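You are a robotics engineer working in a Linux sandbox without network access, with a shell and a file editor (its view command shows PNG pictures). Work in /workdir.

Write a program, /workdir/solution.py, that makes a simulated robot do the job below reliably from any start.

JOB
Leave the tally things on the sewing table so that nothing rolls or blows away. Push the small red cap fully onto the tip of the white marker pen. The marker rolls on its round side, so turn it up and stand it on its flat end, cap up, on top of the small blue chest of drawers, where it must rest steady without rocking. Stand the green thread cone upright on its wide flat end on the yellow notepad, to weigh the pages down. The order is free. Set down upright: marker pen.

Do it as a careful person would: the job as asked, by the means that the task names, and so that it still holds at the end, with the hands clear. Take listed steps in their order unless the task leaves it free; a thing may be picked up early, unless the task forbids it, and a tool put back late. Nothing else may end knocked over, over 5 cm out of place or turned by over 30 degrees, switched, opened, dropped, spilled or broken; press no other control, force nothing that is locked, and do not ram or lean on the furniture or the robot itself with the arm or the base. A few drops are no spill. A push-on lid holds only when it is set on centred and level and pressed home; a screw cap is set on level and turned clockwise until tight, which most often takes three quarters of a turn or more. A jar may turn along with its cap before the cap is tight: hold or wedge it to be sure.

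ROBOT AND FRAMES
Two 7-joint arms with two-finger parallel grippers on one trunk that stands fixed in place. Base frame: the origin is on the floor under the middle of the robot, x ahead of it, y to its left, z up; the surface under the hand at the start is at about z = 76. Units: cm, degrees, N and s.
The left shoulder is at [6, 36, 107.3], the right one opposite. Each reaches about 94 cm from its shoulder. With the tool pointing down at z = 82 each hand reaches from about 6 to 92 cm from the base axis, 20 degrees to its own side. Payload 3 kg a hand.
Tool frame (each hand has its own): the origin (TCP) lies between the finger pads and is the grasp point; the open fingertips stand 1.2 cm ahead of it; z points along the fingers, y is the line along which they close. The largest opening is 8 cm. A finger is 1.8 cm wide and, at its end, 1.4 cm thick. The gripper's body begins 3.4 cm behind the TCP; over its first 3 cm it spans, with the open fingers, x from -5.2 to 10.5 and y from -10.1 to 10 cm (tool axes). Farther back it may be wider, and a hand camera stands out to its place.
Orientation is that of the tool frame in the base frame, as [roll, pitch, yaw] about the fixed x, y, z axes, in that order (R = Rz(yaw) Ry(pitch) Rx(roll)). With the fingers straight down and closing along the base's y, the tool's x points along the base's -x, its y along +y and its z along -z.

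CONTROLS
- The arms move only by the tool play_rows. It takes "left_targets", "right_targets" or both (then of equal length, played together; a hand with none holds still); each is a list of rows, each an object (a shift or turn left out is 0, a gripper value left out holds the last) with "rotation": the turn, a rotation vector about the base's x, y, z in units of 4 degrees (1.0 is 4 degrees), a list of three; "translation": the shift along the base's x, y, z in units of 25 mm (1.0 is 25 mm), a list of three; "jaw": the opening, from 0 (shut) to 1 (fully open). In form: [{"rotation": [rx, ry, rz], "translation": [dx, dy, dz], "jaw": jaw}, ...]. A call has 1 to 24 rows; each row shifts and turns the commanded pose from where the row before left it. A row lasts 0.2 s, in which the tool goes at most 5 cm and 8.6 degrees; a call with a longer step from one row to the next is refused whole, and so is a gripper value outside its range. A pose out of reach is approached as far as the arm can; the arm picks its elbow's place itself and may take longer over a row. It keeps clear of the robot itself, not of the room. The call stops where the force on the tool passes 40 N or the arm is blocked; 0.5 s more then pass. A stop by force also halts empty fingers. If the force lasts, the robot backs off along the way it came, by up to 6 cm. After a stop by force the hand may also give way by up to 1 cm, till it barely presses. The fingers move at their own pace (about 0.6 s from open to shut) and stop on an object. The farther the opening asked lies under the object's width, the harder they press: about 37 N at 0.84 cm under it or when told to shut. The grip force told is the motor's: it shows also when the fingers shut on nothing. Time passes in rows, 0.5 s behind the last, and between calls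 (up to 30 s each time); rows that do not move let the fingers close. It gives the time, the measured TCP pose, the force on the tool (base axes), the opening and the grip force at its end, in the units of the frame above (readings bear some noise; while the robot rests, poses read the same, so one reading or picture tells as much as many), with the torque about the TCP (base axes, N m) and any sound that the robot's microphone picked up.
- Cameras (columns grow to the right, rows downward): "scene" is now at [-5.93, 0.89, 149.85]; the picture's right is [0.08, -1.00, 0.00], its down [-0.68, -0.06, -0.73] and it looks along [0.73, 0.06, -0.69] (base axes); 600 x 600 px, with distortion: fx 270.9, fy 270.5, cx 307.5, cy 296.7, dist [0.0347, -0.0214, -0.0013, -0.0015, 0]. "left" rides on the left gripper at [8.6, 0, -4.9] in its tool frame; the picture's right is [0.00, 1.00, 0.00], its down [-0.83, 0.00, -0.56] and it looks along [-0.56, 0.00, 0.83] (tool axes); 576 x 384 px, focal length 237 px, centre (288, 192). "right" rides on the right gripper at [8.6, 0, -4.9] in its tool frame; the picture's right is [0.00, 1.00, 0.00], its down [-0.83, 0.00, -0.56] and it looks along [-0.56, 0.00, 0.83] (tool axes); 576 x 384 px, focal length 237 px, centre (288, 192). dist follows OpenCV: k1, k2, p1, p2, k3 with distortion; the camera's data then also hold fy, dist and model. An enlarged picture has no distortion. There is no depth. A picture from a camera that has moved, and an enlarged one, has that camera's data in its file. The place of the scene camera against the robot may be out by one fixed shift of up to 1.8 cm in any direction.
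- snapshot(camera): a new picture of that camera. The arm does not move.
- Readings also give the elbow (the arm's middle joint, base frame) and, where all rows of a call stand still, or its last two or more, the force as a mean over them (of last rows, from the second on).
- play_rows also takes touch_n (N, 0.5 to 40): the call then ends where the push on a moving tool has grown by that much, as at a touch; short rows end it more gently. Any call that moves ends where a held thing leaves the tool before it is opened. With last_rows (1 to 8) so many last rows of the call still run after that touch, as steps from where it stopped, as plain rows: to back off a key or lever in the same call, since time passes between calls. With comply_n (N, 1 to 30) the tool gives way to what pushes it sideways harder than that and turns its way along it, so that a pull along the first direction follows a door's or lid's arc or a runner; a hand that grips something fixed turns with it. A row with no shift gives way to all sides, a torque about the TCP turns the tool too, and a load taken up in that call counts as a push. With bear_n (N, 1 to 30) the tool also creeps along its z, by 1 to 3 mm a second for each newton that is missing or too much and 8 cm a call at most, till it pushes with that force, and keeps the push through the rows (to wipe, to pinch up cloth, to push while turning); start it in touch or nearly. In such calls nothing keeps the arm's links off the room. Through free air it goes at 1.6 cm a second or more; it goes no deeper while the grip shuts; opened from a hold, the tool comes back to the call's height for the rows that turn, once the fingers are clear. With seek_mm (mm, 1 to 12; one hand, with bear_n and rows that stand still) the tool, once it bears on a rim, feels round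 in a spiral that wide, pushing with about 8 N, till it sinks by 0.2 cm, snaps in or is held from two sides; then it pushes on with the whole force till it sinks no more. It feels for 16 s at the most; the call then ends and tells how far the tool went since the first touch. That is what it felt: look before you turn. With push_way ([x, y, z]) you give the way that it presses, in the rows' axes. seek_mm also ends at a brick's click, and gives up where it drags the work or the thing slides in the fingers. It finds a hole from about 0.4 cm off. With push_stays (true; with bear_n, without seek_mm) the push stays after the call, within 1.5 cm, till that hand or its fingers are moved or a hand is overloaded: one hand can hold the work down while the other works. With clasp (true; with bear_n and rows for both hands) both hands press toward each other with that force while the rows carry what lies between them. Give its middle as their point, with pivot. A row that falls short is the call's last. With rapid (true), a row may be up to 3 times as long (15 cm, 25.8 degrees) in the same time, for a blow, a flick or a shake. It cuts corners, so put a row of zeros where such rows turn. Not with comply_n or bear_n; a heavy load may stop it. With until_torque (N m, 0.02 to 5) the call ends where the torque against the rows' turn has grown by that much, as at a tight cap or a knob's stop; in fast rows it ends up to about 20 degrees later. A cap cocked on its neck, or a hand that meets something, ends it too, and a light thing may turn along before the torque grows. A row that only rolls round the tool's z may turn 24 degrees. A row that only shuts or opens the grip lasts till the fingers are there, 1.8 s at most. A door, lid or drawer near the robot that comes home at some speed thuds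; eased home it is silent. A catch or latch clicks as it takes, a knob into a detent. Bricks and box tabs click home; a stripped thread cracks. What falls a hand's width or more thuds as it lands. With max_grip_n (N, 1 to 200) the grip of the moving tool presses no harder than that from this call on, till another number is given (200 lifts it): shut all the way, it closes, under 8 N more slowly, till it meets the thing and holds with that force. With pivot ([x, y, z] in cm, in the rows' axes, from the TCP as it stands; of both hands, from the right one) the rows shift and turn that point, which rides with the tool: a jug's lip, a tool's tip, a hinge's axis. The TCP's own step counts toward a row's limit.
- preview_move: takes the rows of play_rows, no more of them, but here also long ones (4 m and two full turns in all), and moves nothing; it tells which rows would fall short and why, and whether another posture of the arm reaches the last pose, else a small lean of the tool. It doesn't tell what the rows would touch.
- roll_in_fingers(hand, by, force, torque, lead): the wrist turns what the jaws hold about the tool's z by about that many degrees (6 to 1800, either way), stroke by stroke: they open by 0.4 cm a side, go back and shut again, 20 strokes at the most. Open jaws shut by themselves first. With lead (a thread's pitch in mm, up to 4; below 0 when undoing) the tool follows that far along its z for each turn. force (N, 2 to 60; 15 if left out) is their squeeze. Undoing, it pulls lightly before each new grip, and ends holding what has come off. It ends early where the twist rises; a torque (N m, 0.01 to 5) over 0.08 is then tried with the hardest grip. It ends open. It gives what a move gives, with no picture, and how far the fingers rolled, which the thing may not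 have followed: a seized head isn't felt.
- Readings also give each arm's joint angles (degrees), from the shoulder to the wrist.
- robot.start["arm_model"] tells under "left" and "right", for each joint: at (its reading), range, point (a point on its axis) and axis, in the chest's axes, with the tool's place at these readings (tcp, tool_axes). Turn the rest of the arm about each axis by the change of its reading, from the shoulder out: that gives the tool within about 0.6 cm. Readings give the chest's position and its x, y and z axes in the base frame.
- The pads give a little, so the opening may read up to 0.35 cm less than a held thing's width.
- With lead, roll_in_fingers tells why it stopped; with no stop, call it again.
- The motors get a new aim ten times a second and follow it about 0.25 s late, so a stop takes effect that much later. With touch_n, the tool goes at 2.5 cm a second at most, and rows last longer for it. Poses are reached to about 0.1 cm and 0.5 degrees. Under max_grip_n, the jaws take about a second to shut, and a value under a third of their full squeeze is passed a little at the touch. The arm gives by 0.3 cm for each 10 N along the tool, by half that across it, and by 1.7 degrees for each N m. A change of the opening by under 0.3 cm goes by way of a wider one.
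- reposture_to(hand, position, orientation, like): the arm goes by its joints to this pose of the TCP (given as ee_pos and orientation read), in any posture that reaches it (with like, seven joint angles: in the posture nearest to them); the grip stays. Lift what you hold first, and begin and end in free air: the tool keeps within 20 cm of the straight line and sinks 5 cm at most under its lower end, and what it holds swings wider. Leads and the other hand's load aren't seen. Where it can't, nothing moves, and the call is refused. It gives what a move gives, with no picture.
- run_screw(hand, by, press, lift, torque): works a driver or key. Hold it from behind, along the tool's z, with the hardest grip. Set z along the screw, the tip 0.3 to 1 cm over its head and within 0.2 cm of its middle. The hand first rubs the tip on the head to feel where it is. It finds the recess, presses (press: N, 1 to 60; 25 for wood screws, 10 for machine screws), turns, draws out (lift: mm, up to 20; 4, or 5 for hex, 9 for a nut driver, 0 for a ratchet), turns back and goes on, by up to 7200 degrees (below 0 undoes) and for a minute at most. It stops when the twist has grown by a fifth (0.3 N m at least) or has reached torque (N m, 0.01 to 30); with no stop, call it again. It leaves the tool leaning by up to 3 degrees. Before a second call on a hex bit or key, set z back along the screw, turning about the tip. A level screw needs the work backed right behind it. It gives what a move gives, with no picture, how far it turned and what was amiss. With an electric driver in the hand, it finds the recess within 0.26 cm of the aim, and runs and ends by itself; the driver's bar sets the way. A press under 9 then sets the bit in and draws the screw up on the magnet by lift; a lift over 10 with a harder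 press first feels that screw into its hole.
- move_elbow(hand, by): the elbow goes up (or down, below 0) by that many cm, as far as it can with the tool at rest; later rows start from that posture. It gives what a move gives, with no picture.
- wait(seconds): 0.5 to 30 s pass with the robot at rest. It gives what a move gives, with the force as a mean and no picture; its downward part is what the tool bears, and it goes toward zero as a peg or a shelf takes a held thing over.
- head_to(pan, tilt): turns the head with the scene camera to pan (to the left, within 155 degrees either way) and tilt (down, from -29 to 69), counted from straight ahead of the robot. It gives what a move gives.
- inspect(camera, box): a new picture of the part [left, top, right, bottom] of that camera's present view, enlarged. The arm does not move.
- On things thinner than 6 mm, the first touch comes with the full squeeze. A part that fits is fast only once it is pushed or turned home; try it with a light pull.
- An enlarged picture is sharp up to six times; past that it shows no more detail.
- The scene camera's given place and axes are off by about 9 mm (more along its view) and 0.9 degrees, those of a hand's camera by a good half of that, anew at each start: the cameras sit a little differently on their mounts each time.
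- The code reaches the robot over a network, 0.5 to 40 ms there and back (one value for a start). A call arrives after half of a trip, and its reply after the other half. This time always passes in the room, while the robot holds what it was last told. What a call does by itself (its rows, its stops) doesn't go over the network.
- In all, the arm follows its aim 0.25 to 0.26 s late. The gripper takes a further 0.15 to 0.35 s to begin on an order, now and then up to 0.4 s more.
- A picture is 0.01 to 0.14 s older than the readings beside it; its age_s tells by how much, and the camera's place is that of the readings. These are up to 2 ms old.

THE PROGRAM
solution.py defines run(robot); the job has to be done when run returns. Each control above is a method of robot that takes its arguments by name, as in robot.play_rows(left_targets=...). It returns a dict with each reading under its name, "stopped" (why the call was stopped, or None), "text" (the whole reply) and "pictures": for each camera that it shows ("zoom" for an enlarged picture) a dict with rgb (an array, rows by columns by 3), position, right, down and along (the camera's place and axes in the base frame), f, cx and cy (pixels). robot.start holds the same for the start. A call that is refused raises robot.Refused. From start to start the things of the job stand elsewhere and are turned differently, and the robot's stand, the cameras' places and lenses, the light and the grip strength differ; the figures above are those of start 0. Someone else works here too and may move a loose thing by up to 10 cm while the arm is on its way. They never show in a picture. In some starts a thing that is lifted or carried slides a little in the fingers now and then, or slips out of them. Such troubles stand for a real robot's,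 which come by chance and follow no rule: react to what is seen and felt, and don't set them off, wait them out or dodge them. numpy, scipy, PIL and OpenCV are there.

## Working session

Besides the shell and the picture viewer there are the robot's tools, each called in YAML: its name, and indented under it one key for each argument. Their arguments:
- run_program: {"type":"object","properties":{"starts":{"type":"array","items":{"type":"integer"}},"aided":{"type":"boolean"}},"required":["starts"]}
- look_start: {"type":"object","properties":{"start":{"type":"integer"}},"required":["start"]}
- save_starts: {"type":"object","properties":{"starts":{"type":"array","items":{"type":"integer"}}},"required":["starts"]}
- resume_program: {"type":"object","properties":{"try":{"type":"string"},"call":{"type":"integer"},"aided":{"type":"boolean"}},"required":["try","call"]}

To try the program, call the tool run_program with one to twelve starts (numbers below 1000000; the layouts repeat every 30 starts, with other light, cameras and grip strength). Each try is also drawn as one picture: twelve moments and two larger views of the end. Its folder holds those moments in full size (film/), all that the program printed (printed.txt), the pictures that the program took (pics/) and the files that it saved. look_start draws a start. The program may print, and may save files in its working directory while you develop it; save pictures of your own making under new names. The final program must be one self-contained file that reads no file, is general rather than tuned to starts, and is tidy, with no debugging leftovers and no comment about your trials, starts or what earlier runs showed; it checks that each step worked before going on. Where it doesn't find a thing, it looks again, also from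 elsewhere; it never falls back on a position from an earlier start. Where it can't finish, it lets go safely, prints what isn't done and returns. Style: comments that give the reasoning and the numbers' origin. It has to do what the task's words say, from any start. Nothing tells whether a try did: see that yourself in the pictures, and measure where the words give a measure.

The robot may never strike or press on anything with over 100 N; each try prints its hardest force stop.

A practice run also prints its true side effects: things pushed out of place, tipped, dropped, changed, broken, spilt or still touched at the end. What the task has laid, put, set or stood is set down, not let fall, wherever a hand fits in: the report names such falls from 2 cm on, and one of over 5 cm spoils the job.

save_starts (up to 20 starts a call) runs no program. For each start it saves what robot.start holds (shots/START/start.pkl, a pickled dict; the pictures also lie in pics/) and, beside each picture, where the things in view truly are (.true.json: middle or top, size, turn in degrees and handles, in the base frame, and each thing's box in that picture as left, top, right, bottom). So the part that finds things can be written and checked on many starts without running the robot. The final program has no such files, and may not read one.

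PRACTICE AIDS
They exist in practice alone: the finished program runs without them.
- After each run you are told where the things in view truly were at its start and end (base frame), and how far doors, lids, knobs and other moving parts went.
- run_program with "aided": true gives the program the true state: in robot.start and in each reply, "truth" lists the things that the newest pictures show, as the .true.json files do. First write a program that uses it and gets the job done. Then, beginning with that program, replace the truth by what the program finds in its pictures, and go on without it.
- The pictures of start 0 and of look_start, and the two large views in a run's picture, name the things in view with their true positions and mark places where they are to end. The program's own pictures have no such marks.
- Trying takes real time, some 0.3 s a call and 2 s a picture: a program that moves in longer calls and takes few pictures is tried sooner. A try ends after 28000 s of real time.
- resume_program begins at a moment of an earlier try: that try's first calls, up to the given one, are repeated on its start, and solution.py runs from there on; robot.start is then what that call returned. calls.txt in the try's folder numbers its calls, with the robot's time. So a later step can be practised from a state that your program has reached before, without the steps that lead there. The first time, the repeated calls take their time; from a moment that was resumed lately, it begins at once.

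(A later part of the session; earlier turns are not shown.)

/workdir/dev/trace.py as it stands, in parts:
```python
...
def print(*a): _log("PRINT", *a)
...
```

```bash
cd /workdir && cat src/e_job.py; cat dev/trace.py; cat dev/build.sh dev/ev.sh dev/tr.sh
```

```text
# ---------------------------------------------------------------- the job

def righted(pose, place):
    """A nearly upright pose made quite upright by the least turn, with its foot at a place."""
    turn = Rotation.align_vectors(UP, pose[:3, 2])[0].as_rotvec(degrees=True)
    return make_pose(place, turn) @ shifted(pose, -pose[:3, 3])


def placings(spots, costs, grip):
    """Options for standing a held thing at some spots, turned any way: hover, set down, withdraw."""
    tools = [make_pose(spot, spin * UP) @ np.linalg.inv(grip) for spot in spots for spin in range(0, 360, 15)]
    options = [[shifted(tool, 4 * UP), tool, backed_off(tool, 8)] for tool in tools]
    return np.array(options), np.repeat(costs, 24)


class Job:
    """The steps of the job.  Each may be begun again after a setback, from the state it finds."""

    def __init__(self, robot):
        self.robot, self.room = robot, Room(robot)
        self.arm = None     # the one at work

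    def use_arm(self, *shapes):
        """Chooses the arm that reaches some things best, and parks the other."""
        room = self.room
        room.find_missing()
        holding = [arm for arm in room.arms if arm.load]
        self.arm = holding[0] if holding else room.nearest_arm(*map(room.middle, shapes))
        room.park(room.arms[self.arm is room.arms[0]])
        return self.arm

    def spots_on(self, support):
        """Places on the chest or the pad, priced by their distance from its middle."""
        size = np.array(CHEST_SIZE if support is CHEST else PAD_SIZE)
        room_to_spare = size[:2] / 2 - 5.5      # keeps even the cone's foot 2 cm from the edges
        offsets = np.array([(*(room_to_spare * share * level(heading)[:2]), size[2])
                            for share, step in ((0, 360), (0.5, 45), (1, 45)) for heading in range(0, 360, step)])
        return apply(self.room.poses[support], offsets), 2 * np.linalg.norm(offsets[:, :2], axis=1)

    def spots_near(self, point):
        """Places on the bare table, priced by their distance from a point."""
        spots = apply(self.room.table, list(itertools.product(range(6, 31, 6), range(-30, 31, 6), (0,))))
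        spots = np.array([spot for spot in spots if min(self.room.inset(spot, PAD), self.room.inset(spot, CHEST)) < -3
                          and max(self.room.inset(spot, PAD), self.room.inset(spot, CHEST)) < -3])
        return spots, np.linalg.norm(spots - point, axis=1)

    def grasps(self, shape, spots, costs):
        """Tool poses in a thing's frame, priced with the best way to bring it to one of the spots."""
        room, pose = self.room, self.room.poses[shape]
        downmost = 0 if stands(pose) else heading_of(-pose[2, :2])
        grasps = []
        for height, tilt, price in shape.grips:
            grip = np.linalg.inv(tool_pose(height * UP, 0, tilt))
            rehearsals = room.rehearsals(self.arm, shape.opening, shape, grip, MARKER)
            price += screen(*rehearsals, *placings(spots, costs, grip)).min()
            for spin in range(0, 360, 15):
                tool = pose @ tool_pose(height * UP, downmost + spin, tilt)
                if abs(tool[2, 1]) < 0.1 and tool[2, 2] < -0.1:
                    # The fingertips stand up to 1.5 cm under the TCP, and must clear the floor.
                    tool[2, 3] = max(tool[2, 3], (room.floor_under(shape, pose) or TABLE_Z) + 1.55)
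                    # A pad that meets the clip at a slant would spin the cap.
                    slant = shape is CAP and 10 < angle_between(abs(tool[:3, 1] @ pose[:3, :3]), (1, 0, 0)) < 55
                    grasps.append((np.linalg.inv(pose) @ tool, price + 10 * slant))
        return grasps

    def pick(self, shape, spots, costs):
        room, arm = self.room, self.arm
        arm.set_opening(shape.opening)
        for _ in range(4):
            grasps = self.grasps(shape, spots, costs)
            tools = [room.poses[shape] @ grasp for grasp, _ in grasps]
            options = [[backed_off(tool, 8), tool, shifted(tool, 4 * UP)] for tool in tools]
            grasp = grasps[room.go(arm, np.array(options), np.array([price for _, price in grasps]), shape)][0]
            if room.unchanged(arm, shape):
                break
        else:
            raise Setback(f"the {shape.name} does not stay put")
        tool = room.poses[shape] @ grasp
        arm.move(backed_off(tool, 7))
        if arm.feel(tool, 0.5, 4) and np.linalg.norm(arm.pose[:3, 3] - tool[:3, 3]) > 0.5:
            raise Setback(f"the fingers met something on their way to the {shape.name}")
        wide = room.snapshot(arm.side)
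        if wide.overlap(shape, room.poses[shape]) < 0.5:
            raise Setback(f"the {shape.name} is not between the fingers")
        arm.set_opening(0)
        if arm.opening < shape.radius:
            arm.set_opening(shape.opening)
            raise Setback(f"the fingers missed the {shape.name}")
        arm.load, arm.grip, arm.taken_at = shape, np.linalg.inv(arm.pose) @ room.poses.pop(shape), arm.pose
        arm.move(shifted(arm.pose, 4 * UP), 1.0)

    def let_go(self):
        """Opens the fingers and draws them back along their own line, past the thing."""
        arm = self.arm
        shape, arm.load = arm.load, None
        self.room.poses[shape] = arm.pose @ arm.grip
        arm.set_opening(shape.opening)
        arm.move(backed_off(arm.pose, 8), 1.0)

    def set_down(self, spots, costs, support=None):
        """Stands the held thing at the best of some spots, lowering it until it touches."""
        room, arm, shape = self.room, self.arm, self.arm.load
        room.measure_load(arm)
        spot = spots[room.go(arm, *placings(spots, costs, arm.grip)) // 24]
        if support and not room.unchanged(arm, support):
            raise Setback(f"something has moved near the {support.name}")
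        for height in (3, 1):
            room.measure_load(arm)
            upright = righted(arm.pose @ arm.grip, spot)
            arm.move(shifted(upright @ np.linalg.inv(arm.grip), height * UP), 1.0)
        touched = arm.feel(shifted(arm.pose, -2.2 * UP), 0.15, 2)
        if not touched or (arm.pose @ arm.grip)[2, 3] > spot[2] + 0.8:
            raise Setback(f"the {shape.name} did not touch down where it should")
        self.let_go()
        room.poses[shape] = righted(room.poses[shape], spot)
        room.expect(shape, arm.side, room.snapshot(arm.side))

    def stands_on(self, shape, support):
        pose = self.room.poses.get(shape)
        return pose is not None and stands(pose) and self.room.inset(pose[:3, 3], support) > shape.radius + 1

    def stand_on(self, shape, support, landmark):
        room, arm = self.room, self.use_arm(shape, support)
        if arm.load not in (None, shape):
            self.put_back()
        room.calibrate(arm, landmark)
        room.examine(arm, support)
        if not arm.load:
            if self.stands_on(shape, support) and room.examine(arm, shape) and self.stands_on(shape, support):
                return
            self.pick(shape, *self.spots_on(support))
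        self.set_down(*self.spots_on(support), support)
        if not self.stands_on(shape, support):
            raise Setback(f"the {shape.name} does not stand on the {support.name}")

    def put_back(self):
        """Sets the held thing down as it was taken, by touch."""
        arm = self.arm
        tools = [shifted(arm.taken_at, height * UP) for height in (4, 0)]
        self.room.go(arm, np.array([tools]), np.zeros(1))
        arm.feel(shifted(arm.taken_at, -0.3 * UP), 0.2, 2)
        self.let_go()

    def hook_cap(self):
        """Works the cap's mouth over the marker's neck; says if it is on.

        The bore is only 0.2 mm wider than the flat-topped neck, finer than the arm can aim.  So
        the cap comes down leaning, draws its low rim against the neck, which centres the two,
        and is then righted step by step while it sinks.
        """
        room, arm = self.room, self.arm
        neck = apply(room.poses[MARKER], NECK_TOP * UP)
        upright = righted(arm.pose @ arm.grip, neck)
        side = unit(np.cross(UP, arm.pose[:3, 1]))      # where the low rim is: towards the camera
        side *= np.sign(side @ arm.pose[:3, 0])

        def tool(height, lean=0.0, offset=0.0):
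            cap = shifted(turned(upright, lean * np.cross(UP, side), neck), height * UP + offset * side)
            return cap @ np.linalg.inv(arm.grip)

        def height():
            return (arm.pose @ arm.grip)[2, 3] - neck[2]

        arm.move(tool(1.4), 1.0)
        if arm.feel(tool(0.35), 0.15, 1.5):     # the nib, 0.9 cm long, should enter untouched
            print("nib", height())
            return False
        arm.move(tool(0.35, 17, 0.2), 1.5)
        arm.feel(tool(-0.3, 17, 0.2), 0.05, 1.5)
        rim = height()
        log = [rim]
        arm.move(tool(rim + 0.08, 17, 0.2), 0.1)
        arm.move(tool(rim + 0.08, 17, -0.22), 0.1)
        arm.feel(tool(rim - 0.4, 17, -0.22), 0.05, 1.5)
        log.append(height())
        for lean, offset in ((11.5, -0.22), (6, -0.17), (0, -0.08)):
            arm.move(tool(height() + 0.03, lean, offset), 1.0)
            arm.feel(tool(height() - 0.3, lean, offset), 0.05, 1.5)
            log.append(height())
        print("hook", np.round(log, 2))
        if height() > -0.45:
            return False
        arm.move(tool(height()), 0.1)
        arm.feel(tool(-2.8), 0.12, 4)
        print("deep", height())
        return height() < -2.0

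    def press_cap(self):
        """Pushes the cap home; it snaps at about 12 N.  Says if it did."""
        for force in (18, 28):
            self.arm.feel(shifted(self.arm.pose, -3.0 * UP), 0.15, force)
            if "snap" in self.arm.text:
                return True
        return False

    def put_cap_on(self):
        room, arm = self.room, self.use_arm(MARKER, CHEST)
        if not arm.load:
            room.calibrate(arm, CAP)
            room.examine(arm, CAP)
            if not stands(room.poses[CAP]):
                spots = self.spots_near(room.middle(CAP))
                self.pick(CAP, *spots)
                self.set_down(*spots)
            self.pick(CAP, [apply(room.poses[MARKER], 10 * UP)], np.zeros(1))
        options, costs = placings([apply(room.poses[MARKER], 10 * UP)], np.zeros(1), arm.grip)
        room.go(arm, options, costs, MARKER)
        for _ in range(8):
            if not room.unchanged(arm, MARKER) or not self.stands_on(MARKER, CHEST):
                raise Setback("the marker has moved")
            room.measure_load(arm)
            above = righted(arm.pose @ arm.grip, apply(room.poses[MARKER], 14 * UP)) @ np.linalg.inv(arm.grip)
            if self.hook_cap() and self.press_cap():
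                break
            arm.move(shifted(arm.pose, (above[2, 3] - arm.pose[2, 3]) * UP), 0.5)
            arm.move(above, 1.0)
        else:
            raise Setback("the cap does not go on")
        self.let_go()
        room.poses[PEN] = righted(room.poses.pop(CAP), room.poses.pop(MARKER)[:3, 3])
        room.things = [CHEST, PAD, CONE, PEN]
        room.expect(PEN, arm.side, room.snapshot(arm.side))

    def weigh_down_pad(self):
        self.stand_on(CONE, PAD, CONE)

    def cap_and_stand_marker(self):
        if MARKER in self.room.things:
            self.room.find_missing()
            if not self.stands_on(MARKER, CHEST):
                self.stand_on(MARKER, CHEST, CAP)
            self.put_cap_on()
        if not self.stands_on(PEN, CHEST):
            self.stand_on(PEN, CHEST, PEN)

    def persist(self, step):
        """Tries a step up to ten times; says if it was done."""
        for _ in range(10):
            try:
                step()
                return True
            except Setback as setback:
                print(f"Setback: {setback}")
                if self.arm:
                    self.arm.slide(shifted(self.arm.pose, 5 * UP), 1.0)
        return False


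def run(robot):
    job = Job(robot)
    job.persist(job.weigh_down_pad)
    job.persist(job.cap_and_stand_marker)
    job.room.park(job.arm)


# ---- development tracing
import time as _time, builtins as _b
np.set_printoptions(precision=2, suppress=True, linewidth=200)
_state = {"n": 0, "truth": {}, "t": 0, "f": None, "t0": _time.time()}
_N = {"chest": "small parts chest", "pad": "tally pad", "cone": "green thread cone", "cap": "marker cap", "marker": "marker pen", "capped marker": "marker pen"}
def _fmt(p): return f"{p[:3,3]} z{p[:3,2]} h{heading_of(p[:3,0]):.0f}"
def _wrap(cls, name, after):
    f = getattr(cls, name)
    def g(self, *a, **k):
        t = _time.time(); r = f(self, *a, **k); after(self, r, _time.time() - t, *a, **k); return r
    setattr(cls, name, g)
def _log(*a):
    if _state["f"]: _b.print(f"[{_state['n']} {_state['t']:.0f}s]", *a, file=_state["f"], flush=True)
def print(*a): _log("PRINT", *a)
def _tr(shape, pose):
    t = _state["truth"].get(_N[shape.name])
    if not t: return ""
    c = apply(pose, UP * (shape.length or shape.high[2]) / 2)
    return f"| err {c - t['centre']} true tilt {t.get('tilt')} yaw {t.get('yaw')}"
def _sight(s, r, dt, shape, name, wide):
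    _log("sight", shape.name, name, None if r is None else f"{_fmt(s.poses[shape])} iou {r.overlap(shape, s.poses[shape]):.2f} seen {r.share_seen(shape, s.poses[shape]):.2f} {_tr(shape, s.poses[shape])}")
_wrap(Room, "sight", _sight)
_wrap(Room, "go", lambda s, r, dt, arm, *a, **k: _log("go", arm.side, _fmt(arm.pose), np.round(arm.joints), f"{dt:.1f}s"))
_wrap(Room, "calibrate", lambda s, r, dt, arm, shape: _log("mount", s.cameras[arm.side].mount))
_wrap(Room, "measure_load", lambda s, r, dt, arm: _log("load", arm.load.name, _fmt(arm.grip), "tilt", round(angle_between((arm.pose @ arm.grip)[:3, 2], UP), 1), "open", arm.opening, _tr(arm.load, arm.pose @ arm.grip)))
_wrap(Arm, "feel", lambda s, r, dt, goal, pace, force: (force != 1.5) and _log("feel", r, s.pose[:3, 3], "goal", goal[:3, 3]))
class _Robot:
    def __init__(s, robot): s._r = robot; s.start = robot.start; s.Refused = robot.Refused; s.note(robot.start, "start")
    def note(s, r, name):
        for t in [t for t in r.get("truth") or [] if t["name"] in _N.values()]:
            old = _state["truth"].get(t["name"])
            held = [a.load.name for a in _state.get("arms", []) if a.load]
            if old and np.linalg.norm(np.subtract(old["centre"], t["centre"])) > 1.0 and t["name"] not in [_N[h] for h in held]:
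                _log("TRUTH moved", t["name"], old["centre"], t["centre"], old.get("yaw"), t.get("yaw"), t.get("tilt"), name)
            _state["truth"][t["name"]] = t
    def __getattr__(s, name):
        f = getattr(s._r, name)
        def g(**k):
            r = f(**k); _state["n"] += name != "preview_move"; _state["t"] = r.get("time", _state["t"]); s.note(r, name)
            for l in r.get("text", "").split("\n"):
                if l.startswith("heard"): _log(l)
            if r.get("stopped") and "as much as was asked" not in r["stopped"]: _log("STOP", r["stopped"])
            return r
        return g
_wrap(Room, "__init__", lambda s, r, dt, robot: _state.update(arms=s.arms))
_run = run
def run(robot):
    _state["f"] = open("trace.txt", "w")
    _run(_Robot(robot))
    _log("END real", round(_time.time() - _state["t0"]))
#!/bin/bash
cd /workdir; cat src/[a-e]_*.py > solution.py
[ "$1" != final ] && cat dev/trace.py >> solution.py
python3 -c "import ast;ast.parse(open('solution.py').read())"
#!/bin/bash
# short event list of the runs from a number on
cd /workdir/runs; for d in $(ls -d */ | awk -F_ -v a=$1 -v b=${2:-9999} '$1>=a && $1<=b'); do echo "== $d"; grep -E "PRINT|TRUTH|STOP|heard|END" $d/trace.txt | cut -c1-${W:-170}; done
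#!/bin/bash
# trace of one run between two call numbers
awk -v a=$2 -v b=$3 '{n=substr($1,2)+0} n>=a && n<=b' /workdir/runs/$1/trace.txt | sed -E 's/ +/ /g; s/\[ /[/g; s/ \]/]/g' | cut -c1-${W:-190}
```

```bash
cd /workdir && cat dev/t4.py; cat dev/t6.py; cat dev/mont.py; nproc; free -g; dev/ev.sh 16 17
```

```text
import sys,json,pickle,time
exec(open('solution.py').read())
def truth(s):
    th={}
    for c in ['scene','left','right']:
        for t in json.load(open(f'shots/{s}/pics/000_{c}.true.json'))['things']: th[t['name']]=t
    return th
class Fake:
    Refused=Exception
    def __init__(s,n):
        s.start=pickle.load(open(f'shots/{n}/start.pkl','rb'))
    def snapshot(s,camera): return {'pictures':s.start['pictures']}
    def inspect(s,camera,box):
        p=dict(s.start['pictures'][camera]); h,w=p['rgb'].shape[:2]; l,t,r,b=box; k=w/(r-l)
        p['rgb']=cv2.resize(p['rgb'][t:b,l:r],(w,round((b-t)*k)),interpolation=cv2.INTER_CUBIC); p['f']*=k; p['cx']=(p['cx']-l)*k; p['cy']=(p['cy']-t)*k; p.pop('dist',None)
        return {'pictures':{'zoom':p}}
if __name__=='__main__':
  _log=lambda *a:None
  names={CHEST:'small parts chest',PAD:'tally pad',CONE:'green thread cone',CAP:'marker cap',MARKER:'marker pen'}
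  for n in range(30):
    t0=time.time(); room=Room(Fake(n)); th=truth(n)
    for c in ('left','right'): room.search(c)
    out=[]
    for sh,nm in names.items():
        if sh not in room.poses: out.append(f'{sh.name} -'); continue
        p=room.poses[sh]; c=apply(p,UP*sh.length/2); e=np.linalg.norm((c-th[nm]['centre'])[:2])
        out.append(f"{sh.name} {e:.1f}"+(f" {(heading_of(p[:3,0])-th[nm]['yaw']+90)%180-90:.0f}deg" if not sh.radius else ' up' if stands(p) else f' lie{heading_of(p[:3,2]):.0f}'))
    print(n,apply(np.linalg.inv(room.table),th['marker cap']['centre'])[:2],' | '.join(out),f'{time.time()-t0:.0f}s')
exec(open('dev/t4.py').read().split("if __name__")[0])
def pic(p):
    c=json.load(open(p+'.json')); c['rgb']=cv2.imread(p+'.png')[:,:,::-1].copy(); return c
def show(v,shape,pose,k=2):
    im=cv2.resize(np.clip(v.rgb*1.8,0,255).astype(np.uint8),None,fx=k,fy=k,interpolation=cv2.INTER_CUBIC)
    im[cv2.resize(v.clear,None,fx=k,fy=k)==0,2]+=25
    for h in v.hulls(shape,pose): cv2.polylines(im,[np.rint(((h+.5)*k-.5)*16).astype(np.int32)],True,(0,255,255),1,shift=4)
    for p in v.edge(v.patch(shape,pose,0.5)): cv2.circle(im,tuple(np.rint(((p+.5)*k-.5)*16).astype(int).tolist()),24,(255,255,0),-1,shift=4)
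    return im
def tool_of(c):
    R=np.array([c['right'],c['down'],c['along']]).T
    M=np.array([[0,1,0],[-.83,0,-.56],[-.56,0,.83]]).T; M/=np.linalg.norm(M,axis=0)
    T=np.eye(4); T[:3,:3]=R@M.T; T[:3,3]=np.array(c['position'])-T[:3,:3]@CAMERA_PLACE; return T
if __name__=='__main__':
    R='runs/015_start0/pics/'
    cam=Camera(pic(R+'000_left')); cam.mount=np.array([0.15,0.16,-0.06,-0.12,-0.33,-0.36])
    c=pic(R+'123_zoom'); T=tool_of(c); print(T[:3,3],T[:3,2])
    v=View(c,cam,placed(T[None],tool_balls(2.09))[0])
    P=T@np.linalg.inv(tool_pose((0,0,3.5),90,20))
    p,o=fit(CAP,P,[v],IN_HAND,axes=T[:3,:3]); g=np.linalg.inv(T)@p; print(_fmt(g),o)
    p2,o=fit(CAP,P,[v],(1,.3,1,0,0,0,30),axes=T[:3,:3]); g=np.linalg.inv(T)@p2; print(_fmt(g),o)
    cv2.imwrite('pics/m.png',np.hstack([show(v,CAP,p)[:,250:900],show(v,CAP,p2)[:,250:900]])[:,:,::-1])
import sys
from PIL import Image
out,cols,w=sys.argv[1],int(sys.argv[2]),int(sys.argv[3]); fs=sys.argv[4:]
ims=[Image.open(f).convert('RGB') for f in fs]
ims=[m.resize((w,int(m.height*w/m.width)),Image.LANCZOS) for m in ims]
rows=[ims[i:i+cols] for i in range(0,len(ims),cols)]
W=Image.new('RGB',(cols*w,sum(max(m.height for m in r) for r in rows))); y=0
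for r in rows:
    for i,m in enumerate(r): W.paste(m,(i*w,y))
    y+=max(m.height for m in r)
W.save(out)
2
               total        used        free      shared  buff/cache   available
Mem:               3           0           3           0           0           3
Swap:              0           0           0
== 016_start1/
[81 86s] PRINT Setback: the chest is not where it was
[95 109s] PRINT Setback: the chest is not where it was
[109 131s] PRINT Setback: the chest is not where it was
[123 153s] PRINT Setback: the chest is not where it was
[137 174s] PRINT Setback: the chest is not where it was
[151 196s] PRINT Setback: the chest is not where it was
[165 218s] PRINT Setback: the chest is not where it was
[179 240s] PRINT Setback: the chest is not where it was
[193 263s] PRINT Setback: the chest is not where it was
[207 284s] PRINT Setback: the chest is not where it was
[210 293s] END real 361
== 016_start2/
[35 40s] PRINT Setback: the pad is not where it was
[44 51s] STOP stopped in row 11 (right hand): the held thing left the tool; the commanded pose is now the measured one
[44 51s] PRINT Setback: the cone slipped out of the fingers
[56 66s] PRINT Setback: the right arm finds no free way
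[61 71s] PRINT Setback: the right arm finds no free way
[66 76s] PRINT Setback: the right arm finds no free way
[71 81s] PRINT Setback: the right arm finds no free way
[76 86s] PRINT Setback: the right arm finds no free way
[81 91s] PRINT Setback: the right arm finds no free way
[86 96s] PRINT Setback: the right arm finds no free way
[91 100s] PRINT Setback: the right arm finds no free way
[162 194s] PRINT hook [ 0.01 -0.1  -0.16 -0.37 -0.59]
[164 199s] PRINT deep -2.3460240964200665
[165 202s] heard: snap
[169 206s] PRINT Setback: the capped marker is not where it was
[180 218s] END real 267
== 016_start3/
[75 80s] heard: thud
[75 80s] STOP stopped in row 11 (left hand): the held thing left the tool; the commanded pose is now the measured one
[75 80s] PRINT Setback: the marker slipped out of the fingers
[83 88s] PRINT Setback: the left arm finds no free way
[88 92s] PRINT Setback: the left arm finds no free way
[93 96s] PRINT Setback: the left arm finds no free way
[98 101s] PRINT Setback: the left arm finds no free way
[103 105s] PRINT Setback: the left arm finds no free way
[108 110s] PRINT Setback: the left arm finds no free way
[113 114s] PRINT Setback: the left arm finds no free way
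[118 118s] PRINT Setback: the left arm finds no free way
[123 123s] PRINT Setback: the left arm finds no free way
[125 128s] END real 168
== 016_start4/
[19 17s] TRUTH moved green thread cone [56.0, -16.7, 82.0] [56.5, -20.4, 82.0] 17.0 15.0 0 play_rows
[21 17s] TRUTH moved green thread cone [56.5, -21.1, 82.0] [56.8, -23.2, 82.0] 15.0 14.0 0 inspect
[21 17s] PRINT Setback: the views of the cone disagree
[22 22s] TRUTH moved green thread cone [56.8, -23.2, 82.0] [57.1, -25.2, 82.0] 14.0 14.0 0 play_rows
[92 95s] PRINT Setback: the chest is not where it was
[106 118s] PRINT Setback: the chest is not where it was
[162 192s] PRINT hook [-0.17 -0.22 -0.35 -0.59 -0.9 ]
[164 196s] PRINT deep -2.4207869889856113
[165 199s] heard: snap
[170 206s] END real 257
== 016_start5/
[38 41s] STOP stopped in row 7 (right hand): the held thing left the tool; the commanded pose is now the measured one
[38 41s] PRINT Setback: the cone slipped out of the fingers
[55 60s] PRINT Setback: the cone is not between the fingers
[67 79s] PRINT Setback: the cone is not between the fingers
[79 96s] PRINT Setback: the cone is not between the fingers
[91 114s] PRINT Setback: the cone is not between the fingers
[103 132s] PRINT Setback: the cone is not between the fingers
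[115 150s] PRINT Setback: the cone is not between the fingers
[127 169s] PRINT Setback: the cone is not between the fingers
[139 189s] PRINT Setback: the cone is not between the fingers
[151 208s] PRINT Setback: the cone is not between the fingers
[170 234s] PRINT Setback: the left arm finds no free way
[175 238s] PRINT Setback: the left arm finds no free way
[180 244s] PRINT Setback: the left arm finds no free way
[185 248s] PRINT Setback: the left arm finds no free way
[190 254s] PRINT Setback: the left arm finds no free way
[195 258s] PRINT Setback: the left arm finds no free way
[200 263s] PRINT Setback: the left arm finds no free way
[205 267s] PRINT Setback: the left arm finds no free way
[210 272s] PRINT Setback: the left arm finds no free way
[215 276s] PRINT Setback: the left arm finds no free way
[217 283s] END real 310
== 016_start6/
[34 36s] STOP stopped in row 8 (right hand): the held thing left the tool; the commanded pose is now the measured one
[34 36s] PRINT Setback: the cone slipped out of the fingers
[57 64s] STOP stopped in row 7 (right hand): the held thing left the tool; the commanded pose is now the measured one
[57 64s] PRINT Setback: the cone slipped out of the fingers
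[69 78s] TRUTH moved green thread cone [66.9, -33.3, 82.0] [67.7, -31.3, 82.0] -165.0 -166.0 0 play_rows
[71 78s] TRUTH moved green thread cone [67.9, -30.7, 82.0] [68.8, -28.2, 82.0] -166.0 -165.0 0 inspect
[72 81s] TRUTH moved green thread cone [68.8, -28.2, 82.0] [69.8, -25.7, 82.0] -165.0 -166.0 0 play_rows
[150 171s] heard: thud
[150 171s] STOP stopped in row 9 (left hand): the held thing left the tool; the commanded pose is now the measured one
[150 171s] PRINT Setback: the cap slipped out of the fingers
[160 182s] PRINT Setback: the left arm finds no free way
[165 187s] PRINT Setback: the left arm finds no free way
[170 193s] PRINT Setback: the left arm finds no free way
[175 199s] PRINT Setback: the left arm finds no free way
[180 206s] PRINT Setback: the left arm finds no free way
[185 211s] PRINT Setback: the left arm finds no free way
[190 217s] PRINT Setback: the left arm finds no free way
[195 223s] PRINT Setback: the left arm finds no free way
[200 230s] PRINT Setback: the left arm finds no free way
[202 236s] END real 287
== 017_start6/grep: 017_start6//trace.txt: No such file or directory
```

View /workdir/start0/pics/000_scene.png

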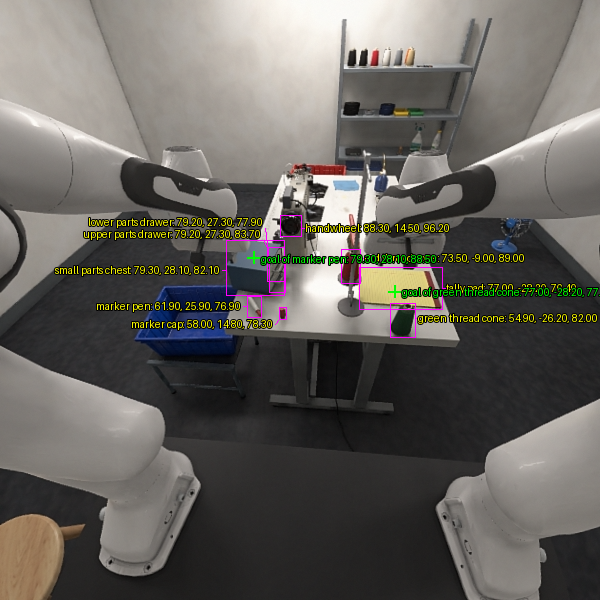

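```bash
cd /workdir && dev/tr.sh 016_start3 66 76; ls runs/016_start3/pics | sed -n '1,200p' | grep png | tr '\n' ' '; echo; grep -h "load\|mount" runs/016_start*/trace.txt | sed -E 's/ +/ /g; s/\[ /[/g; s/ \]/]/g' | cut -c1-170 | awk '!s[$5 $6 $7 $8]++' | head -60
```

```text
[67 69s] sight marker left [66.83 39.3 76.9] z[-0.83 -0.56 0.] h-146 iou 0.98 seen 0.96 | err [-0.12 -0.02 0.] true tilt 90 yaw 124.0
[69 74s] feel False [61.75 35.97 77.54] goal [61.7 35.82 77.55]
[74 77s] load marker [-4.85 -0. 3.79] z[0.85 0. -0.53] h-27 tilt 86.4 open 1.62 | err [-0.01 -0.01 0.74] true tilt 78 yaw 141.0
[75 80s] heard: thud
[75 80s] STOP stopped in row 11 (left hand): the held thing left the tool; the commanded pose is now the measured one
[75 80s] PRINT Setback: the marker slipped out of the fingers
000_left.png 000_right.png 000_scene.png 001_left.png 002_zoom.png 003_zoom.png 004_zoom.png 005_zoom.png 006_zoom.png 007_right.png 008_zoom.png 012_right.png 013_zoom.png 015_right.png 016_zoom.png 019_right.png 020_zoom.png 022_right.png 023_zoom.png 026_right.png 027_zoom.png 029_right.png 030_zoom.png 034_right.png 038_right.png 039_zoom.png 041_right.png 042_right.png 043_zoom.png 046_right.png 047_zoom.png 053_right.png 054_zoom.png 058_left.png 059_zoom.png 061_left.png 062_zoom.png 065_left.png 066_zoom.png 068_left.png 069_zoom.png 072_left.png 073_zoom.png 076_left.png 077_zoom.png 081_left.png 085_left.png 086_zoom.png 090_left.png 091_zoom.png 095_left.png 096_zoom.png 102_left.png 103_zoom.png 107_left.png 108_zoom.png 113_left.png 114_zoom.png 119_left.png 120_zoom.png 124_left.png 125_zoom.png 130_left.png 131_zoom.png 136_left.png 137_zoom.png 141_left.png 142_zoom.png 
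[20 19s] mount [-0.42 -0.14 -0.15 0.15 -0.21 -0.17]
[37 36s] load cone [1.33 -0.06 8.97] z[-0.18 -0. -0.98] h-147 tilt 0.4 open 5.12 | err [0.04 0. 0.07] true tilt 0 yaw -87.0
[43 40s] load cone [1.42 -0.06 8.98] z[-0.18 -0. -0.98] h-146 tilt 0.2 open 5.12 | err [-0.01 -0.05 0.04] true tilt 0 yaw -72.0
[45 42s] load cone [1.32 -0.05 8.96] z[-0.18 -0. -0.98] h-147 tilt 0.4 open 5.12 | err [0.05 0.01 0.11] true tilt 1 yaw -72.0
[64 64s] mount [-0.26 -0.21 -0.07 -0.09 -0.25 -0.47]
[78 79s] load marker [-6.17 -0.02 1.91] z[0.98 -0. -0.21] h-2 tilt 89.6 open 1.63 | err [0.03 -0.07 0.05] true tilt 90 yaw 125.0
[92 99s] load marker [-6.11 0.03 1.99] z[0.98 -0. -0.22] h11 tilt 92.8 open 1.66 | err [-0.05 -0.02 0.02] true tilt 94 yaw 67.0
[106 121s] load marker [-6.12 0.08 2.01] z[0.98 -0. -0.22] h41 tilt 92.3 open 1.66 | err [-0.01 0.07 -0.02] true tilt 93 yaw 67.0
[120 144s] load marker [-6.21 -0. 2.] z[0.98 -0. -0.22] h58 tilt 92.4 open 1.66 | err [0.02 0.05 -0.03] true tilt 93 yaw 67.0
[134 166s] load marker [-6.11 0.02 2.03] z[0.98 -0. -0.22] h68 tilt 92.6 open 1.66 | err [-0. 0.08 0.02] true tilt 94 yaw 67.0
[148 186s] load marker [-6.17 0.02 2.05] z[0.98 -0. -0.22] h76 tilt 92.5 open 1.66 | err [0.02 0.06 -0.05] true tilt 93 yaw 67.0
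[162 209s] load marker [-6.16 0.02 1.93] z[0.98 0. -0.22] h84 tilt 92.6 open 1.66 | err [-0.04 0.04 -0.03] true tilt 93 yaw 67.0
[176 231s] load marker [-6.11 0. 2.01] z[0.98 0. -0.21] h82 tilt 92.8 open 1.66 | err [0.01 0.02 -0.] true tilt 93 yaw 67.0
[190 253s] load marker [-6.18 0.02 1.99] z[0.98 0. -0.21] h80 tilt 92.5 open 1.66 | err [0.06 0.04 0.01] true tilt 93 yaw 67.0
[204 275s] load marker [-6.13 0.05 1.98] z[0.98 -0. -0.22] h78 tilt 92.4 open 1.65 | err [-0.05 0.07 0.02] true tilt 93 yaw 67.0
[21 18s] mount [-0.15 -0.17 -0.86 -0.22 0.14 -0.02]
[33 35s] load cone [4.41 0.11 7.63] z[-0.55 -0.01 -0.84] h113 tilt 5.1 open 5.31 | err [0.13 -0.14 0.26] true tilt 0 yaw -162.0
[43 47s] load cone [4.32 0.04 7.66] z[-0.55 -0.01 -0.84] h82 tilt 18.0 open 5.31 | err [0.33 -0.06 0.23] true tilt 13 yaw -95.0
[106 119s] mount [-0.32 -0.17 0.81 0.25 -0.86 0.32]
[119 135s] load marker [-5.21 0.02 3.68] z[0.88 0. -0.47] h7 tilt 90.0 open 1.65 | err [0.05 0.02 0.02] true tilt 90 yaw 124.0
[123 143s] load marker [-4.96 -0.08 3.73] z[0.88 0. -0.47] h-3 tilt 0.2 open 1.65 | err [0.08 -0.06 0.15] true tilt 0 yaw -77.0
[125 144s] load marker [-4.94 -0.04 3.75] z[0.88 0. -0.47] h-3 tilt 0.3 open 1.65 | err [0.1 -0.07 0.18] true tilt 0 yaw -77.0
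[149 173s] load cap [1.17 0.27 3.76] z[-0.37 -0.01 -0.93] h-94 tilt 2.0 open 2.07 | err [0.17 0.17 -0.02] true tilt 2 yaw 148.0
[21 17s] mount [0.21 0.27 -0.25 0.07 0.47 0.19]
[34 33s] load cone [1.37 -0.02 9.] z[-0.16 -0. -0.99] h168 tilt 0.5 open 5.16 | err [-0.05 0.07 -0.12] true tilt 0 yaw 170.0
[38 36s] load cone [1.42 0.03 9.] z[-0.17 -0. -0.99] h167 tilt 0.4 open 5.16 | err [-0.05 0.03 -0.16] true tilt 1 yaw -177.0
[41 38s] load cone [1.38 -0.03 9.01] z[-0.17 -0. -0.99] h167 tilt 0.6 open 5.16 | err [-0.02 0.06 -0.08] true tilt 0 yaw -177.0
[60 61s] mount [0.34 0.24 0.07 -0.18 -0.01 -0.28]
[74 77s] load marker [-4.85 -0. 3.79] z[0.85 0. -0.53] h-27 tilt 86.4 open 1.62 | err [-0.01 -0.01 0.74] true tilt 78 yaw 141.0
[35 32s] mount [0.01 -0.27 0.1 0.02 -0.11 -0.46]
[51 48s] load cone [1.62 -0.02 8.53] z[-0.19 0.01 -0.98] h-116 tilt 0.8 open 5.26 | err [0.05 0.18 0.25] true tilt 0 yaw 15.0
[54 51s] load cone [1.76 -0. 8.59] z[-0.19 0.01 -0.98] h-109 tilt 0.4 open 5.26 | err [0. 0.15 0.18] true tilt 1 yaw -33.0
[56 52s] load cone [1.69 -0.03 8.56] z[-0.18 0.02 -0.98] h-108 tilt 1.1 open 5.26 | err [-0.02 0.06 0.17] true tilt 1 yaw -33.0
[75 72s] mount [0.48 -0.07 0.03 -0.31 -0.57 -0.1]
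[89 87s] load marker [-6.04 0.15 1.98] z[0.98 0. -0.22] h-2 tilt 89.6 open 1.59 | err [-0.1 0.15 0.03] true tilt 90 yaw 124.0
[103 108s] load marker [-5.8 0.08 2.15] z[0.97 0.01 -0.25] h1 tilt 90.7 open 1.59 | err [-0.18 0.17 -0.03] true tilt 93 yaw 76.0
[117 132s] load marker [-5.82 0.07 2.13] z[0.97 0.01 -0.25] h17 tilt 90.6 open 1.59 | err [-0.22 0.21 -0.02] true tilt 92 yaw 75.0
[122 141s] load marker [-6.02 -0.04 2.01] z[0.98 0.01 -0.22] h55 tilt 1.4 open 1.59 | err [0.04 -0.01 0.07] true tilt 2 yaw -18.0
[125 142s] load marker [-5.94 -0.08 2.] z[0.98 0.01 -0.22] h57 tilt 0.1 open 1.59 | err [0.01 -0.02 0.09] true tilt 1 yaw -18.0
[149 170s] load cap [1.24 0.28 3.34] z[-0.38 -0. -0.93] h-92 tilt 2.4 open 2.08 | err [0.05 0.3 -0.02] true tilt 0 yaw -164.0
[23 20s] mount [0.26 0.6 1.19 0.02 -0.18 -0.19]
[37 38s] load cone [1.71 0.03 8.6] z[-0.19 0.01 -0.98] h-103 tilt 1.1 open 5.06 | err [0.01 0.09 0.22] true tilt 1 yaw -90.0
[166 228s] mount [0.37 -0.03 -0.82 -0.29 0.3 -0.21]
[21 18s] mount [-0.09 0.02 0.79 0.43 0.27 0.1]
[33 34s] load cone [1.53 -0.09 8.87] z[-0.17 -0. -0.99] h136 tilt 0.1 open 4.93 | err [0.14 -0.1 -0.08] true tilt 0 yaw -168.0
[56 62s] load cone [1.46 -0.01 8.82] z[-0.17 -0.01 -0.99] h163 tilt 0.4 open 5.19 | err [0.2 -0.13 -0.06] true tilt 0 yaw -166.0
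[83 92s] load cone [1.62 0.02 8.85] z[-0.19 -0.01 -0.98] h100 tilt 0.9 open 5.22 | err [0.04 -0.15 0.03] true tilt 0 yaw -166.0
[87 97s] load cone [1.66 -0.1 8.91] z[-0.2 0. -0.98] h91 tilt 0.5 open 5.2 | err [0.14 -0.12 0.08] true tilt 1 yaw -121.0
[89 98s] load cone [1.59 -0.05 8.84] z[-0.19 0. -0.98] h100 tilt 0.4 open 5.2 | err [0.22 -0.07 0.08] true tilt 1 yaw -121.0
[109 120s] mount [0.14 -0.01 0.21 0.61 0.34 0.01]
[123 135s] load marker [-5.27 -0.04 3.46] z[0.88 -0. -0.48] h18 tilt 89.0 open 1.63 | err [0.02 -0.03 0.06] true tilt 89 yaw 126.0
[128 143s] load marker [-5.18 0.02 3.61] z[0.87 -0. -0.48] h4 tilt 0.5 open 1.63 | err [0.05 0.07 0.09] true tilt 1 yaw -67.0
[131 144s] load marker [-5.12 -0.03 3.59] z[0.87 -0. -0.48] h6 tilt 0.3 open 1.63 | err [0.11 0.06 0.05] true tilt 1 yaw -67.0
```

```bash
cd /workdir && sed -n 68,78p runs/016_start3/calls.txt | cut -c1-200; ls runs/016_start3; python3 dev/mont.py pics/m.png 3 480 runs/016_start3/pics/{068_left,072_left,076_left,077_zoom,081_left,085_left}.png
```

```text
68 70.1 s play_rows
69 73.6 s play_rows
70 73.6 s snapshot
71 75.4 s play_rows
72 77.0 s play_rows
73 77.0 s snapshot
74 77.0 s inspect
75 80.5 s play_rows
76 82.2 s play_rows
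77 82.2 s snapshot
78 82.3 s inspect
calls.txt
film
film.png
pics
printed.txt
solution.py
trace.txt
```

View /workdir/pics/m.png

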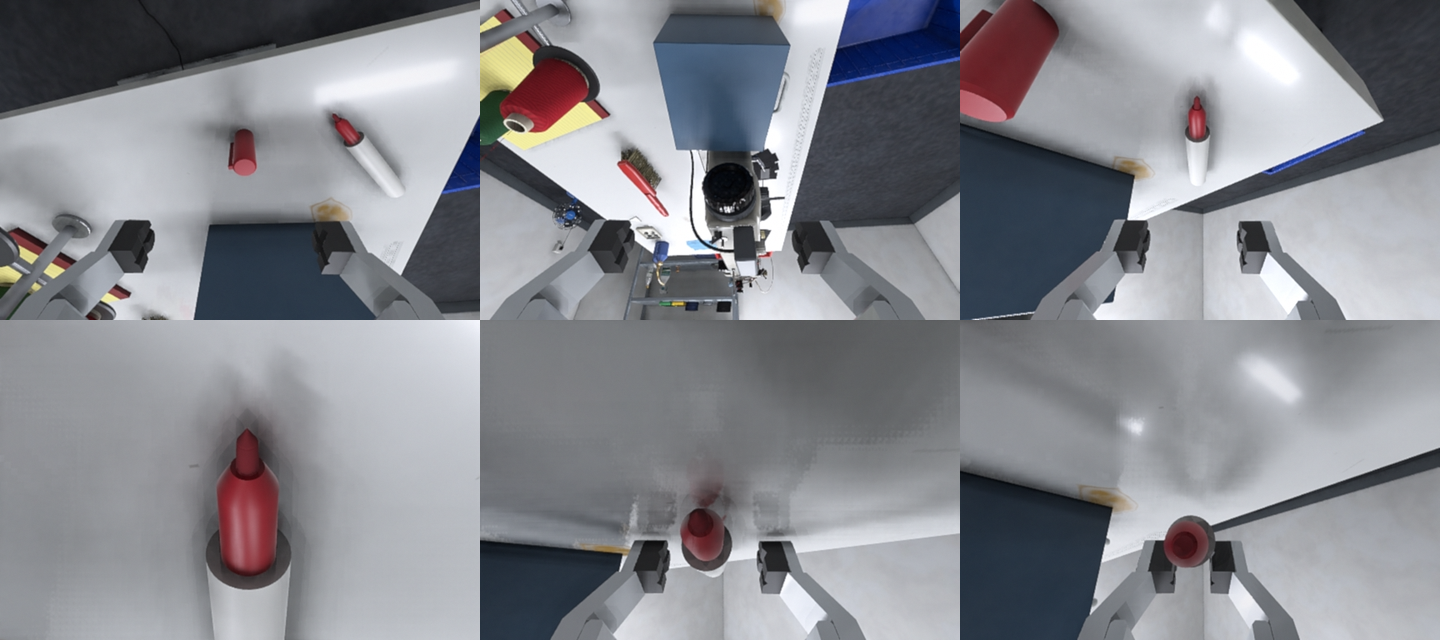

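```bash
cd /workdir && dev/tr.sh 016_start5 36 56; dev/tr.sh 016_start2 33 36; dev/tr.sh 016_start2 165 172;  dev/tr.sh 016_start6 143 160; python3 - <<'E'
import glob,os
for r in ['016_start5','016_start2','016_start1']:
    print(r,' '.join(os.path.basename(f)[:-4] for f in sorted(glob.glob(f'runs/{r}/pics/*.png')) if (40<int(os.path.basename(f)[:3])<95 and r!='016_start2') or (r=='016_start2' and (30<int(os.path.basename(f)[:3])<42 or int(os.path.basename(f)[:3])>165))))
E
```

```text
[37 38s] load cone [1.71 0.03 8.6] z[-0.19 0.01 -0.98] h-103 tilt 1.1 open 5.06 | err [0.01 0.09 0.22] true tilt 1 yaw -90.0
[38 41s] STOP stopped in row 7 (right hand): the held thing left the tool; the commanded pose is now the measured one
[38 41s] PRINT Setback: the cone slipped out of the fingers
[41 43s] sight cone left None
[43 43s] sight cone right [61.96 -22.43 79.4] z[0.88 -0.47 -0.1] h152 iou 0.97 seen 1.00 | err [0.01 0.14 -0.23] true tilt 91 yaw -120.0
[44 45s] go left [32.03 40.02 110.08] z[0.17 0.01 -0.99] h180 [1. -65. -8. 166. -8. 70. -1.] 0.5s
[44 45s] mount [0.26 0.6 1.19 0.02 -0.18 -0.19]
[45 47s] go right [77.82 -33.43 110.05] z[0.25 0.01 -0.97] h-178 [32. 26. -37. 89. 19. 57. -11.] 1.5s
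[47 47s] sight pad right [86.77 -33.03 76.] z[0. 0. 1.] h71 iou 0.99 seen 0.83 | err [1.07 -0.33 0.] true tilt 0 yaw 71.0
[49 55s] go right [70.94 -27.4 86.41] z[-0.24 0.13 -0.96] h-28 [11. 40. -8. 89. 15. 66. -155.] 4.6s
[51 55s] sight marker right None
[52 55s] sight cone right [61.74 -22.28 79.4] z[0.87 -0.48 -0.1] h151 iou 0.85 seen 1.01 | err [-0.24 0.24 -0.23] true tilt 91 yaw -120.0
[54 60s] feel False [68.59 -26.03 78.52] goal [68.7 -26.12 78.56]
[55 60s] PRINT Setback: the cone is not between the fingers
[33 35s] load cone [4.41 0.11 7.63] z[-0.55 -0.01 -0.84] h113 tilt 5.1 open 5.31 | err [0.13 -0.14 0.26] true tilt 0 yaw -162.0
[34 40s] go right [94.03 -32.17 89.66] z[0.54 -0.04 -0.84] h177 [7. 64. -8. 56. 4. 28. 6.] 3.6s
[35 40s] sight pad right None
[35 40s] PRINT Setback: the pad is not where it was
[165 202s] heard: snap
[165 202s] feel True [82.6 5.18 100.92] goal [82.58 5.11 98.05]
[169 206s] sight capped marker left None
[169 206s] PRINT Setback: the capped marker is not where it was
[172 209s] sight capped marker left [82.78 5.14 88.2] z[0. 0. 1.] h-121 iou 0.99 seen 0.98 | err [-0.02 0.04 0.66] true tilt 0 yaw -79.0
[144 160s] sight cap left [63.14 14.97 76.] z[0. 0. 1.] h-89 iou 0.99 seen 0.98 | err [0.14 0.17 0.08] true tilt 0 yaw 180.0
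[146 165s] feel False [63.2 14.93 79.49] goal [63.14 14.97 79.5]
[150 171s] heard: thud
[150 171s] STOP stopped in row 9 (left hand): the held thing left the tool; the commanded pose is now the measured one
[150 171s] PRINT Setback: the cap slipped out of the fingers
[152 173s] sight cap left None
[155 173s] sight cap right [60.99 10.8 76.9] z[0.94 -0.34 0.] h-110 iou 0.94 seen 0.88 | err [-0.28 -0.1 0.1] true tilt 90 yaw -110.0
[156 177s] go right [31.97 -40.03 109.98] z[0.17 -0. -0.99] h-180 [16. -69. -21. 165. -22. 74. 11.] 1.1s
[156 177s] mount [0.14 -0.01 0.21 0.61 0.34 0.01]
[157 179s] go left [59.96 11.44 89.25] z[0.24 -0.11 -0.96] h156 [80. 31. -53. 125. 52. 28. -36.] 1.7s
[159 179s] sight cap left [61.27 10.73 76.9] z[0.94 -0.35 0.] h70 iou 0.99 seen 0.94 | err [0. -0.19 0.1] true tilt 90 yaw -110.0
[160 182s] PRINT Setback: the left arm finds no free way
016_start5 043_right 047_left 048_zoom 049_right 050_zoom 054_right 055_zoom 059_right 060_zoom 061_zoom 065_right 070_right 071_zoom 074_right 075_zoom 076_zoom 080_right 085_right 086_zoom 089_right 090_zoom 091_zoom
016_start2 031_right 032_zoom 035_right 039_right 171_left 172_zoom 173_left 174_zoom 196_left 197_zoom 199_left 200_zoom 203_left 204_zoom 207_left 208_zoom
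016_start1 041_right 042_zoom 045_right 046_zoom 047_zoom 048_right 049_zoom 051_right 057_right 058_zoom 062_left 063_zoom 065_left 066_zoom 069_left 070_zoom 072_left 073_zoom 076_left 077_zoom 080_left 081_zoom 085_left 089_left 090_zoom 094_left
```

```bash
cd /workdir && python3 dev/mont.py pics/m.png 3 480 runs/016_start5/pics/{059_right,065_right}.png runs/016_start2/pics/{039_right,196_left,197_zoom}.png runs/016_start1/pics/094_left.png
```

```text
(no output)
```

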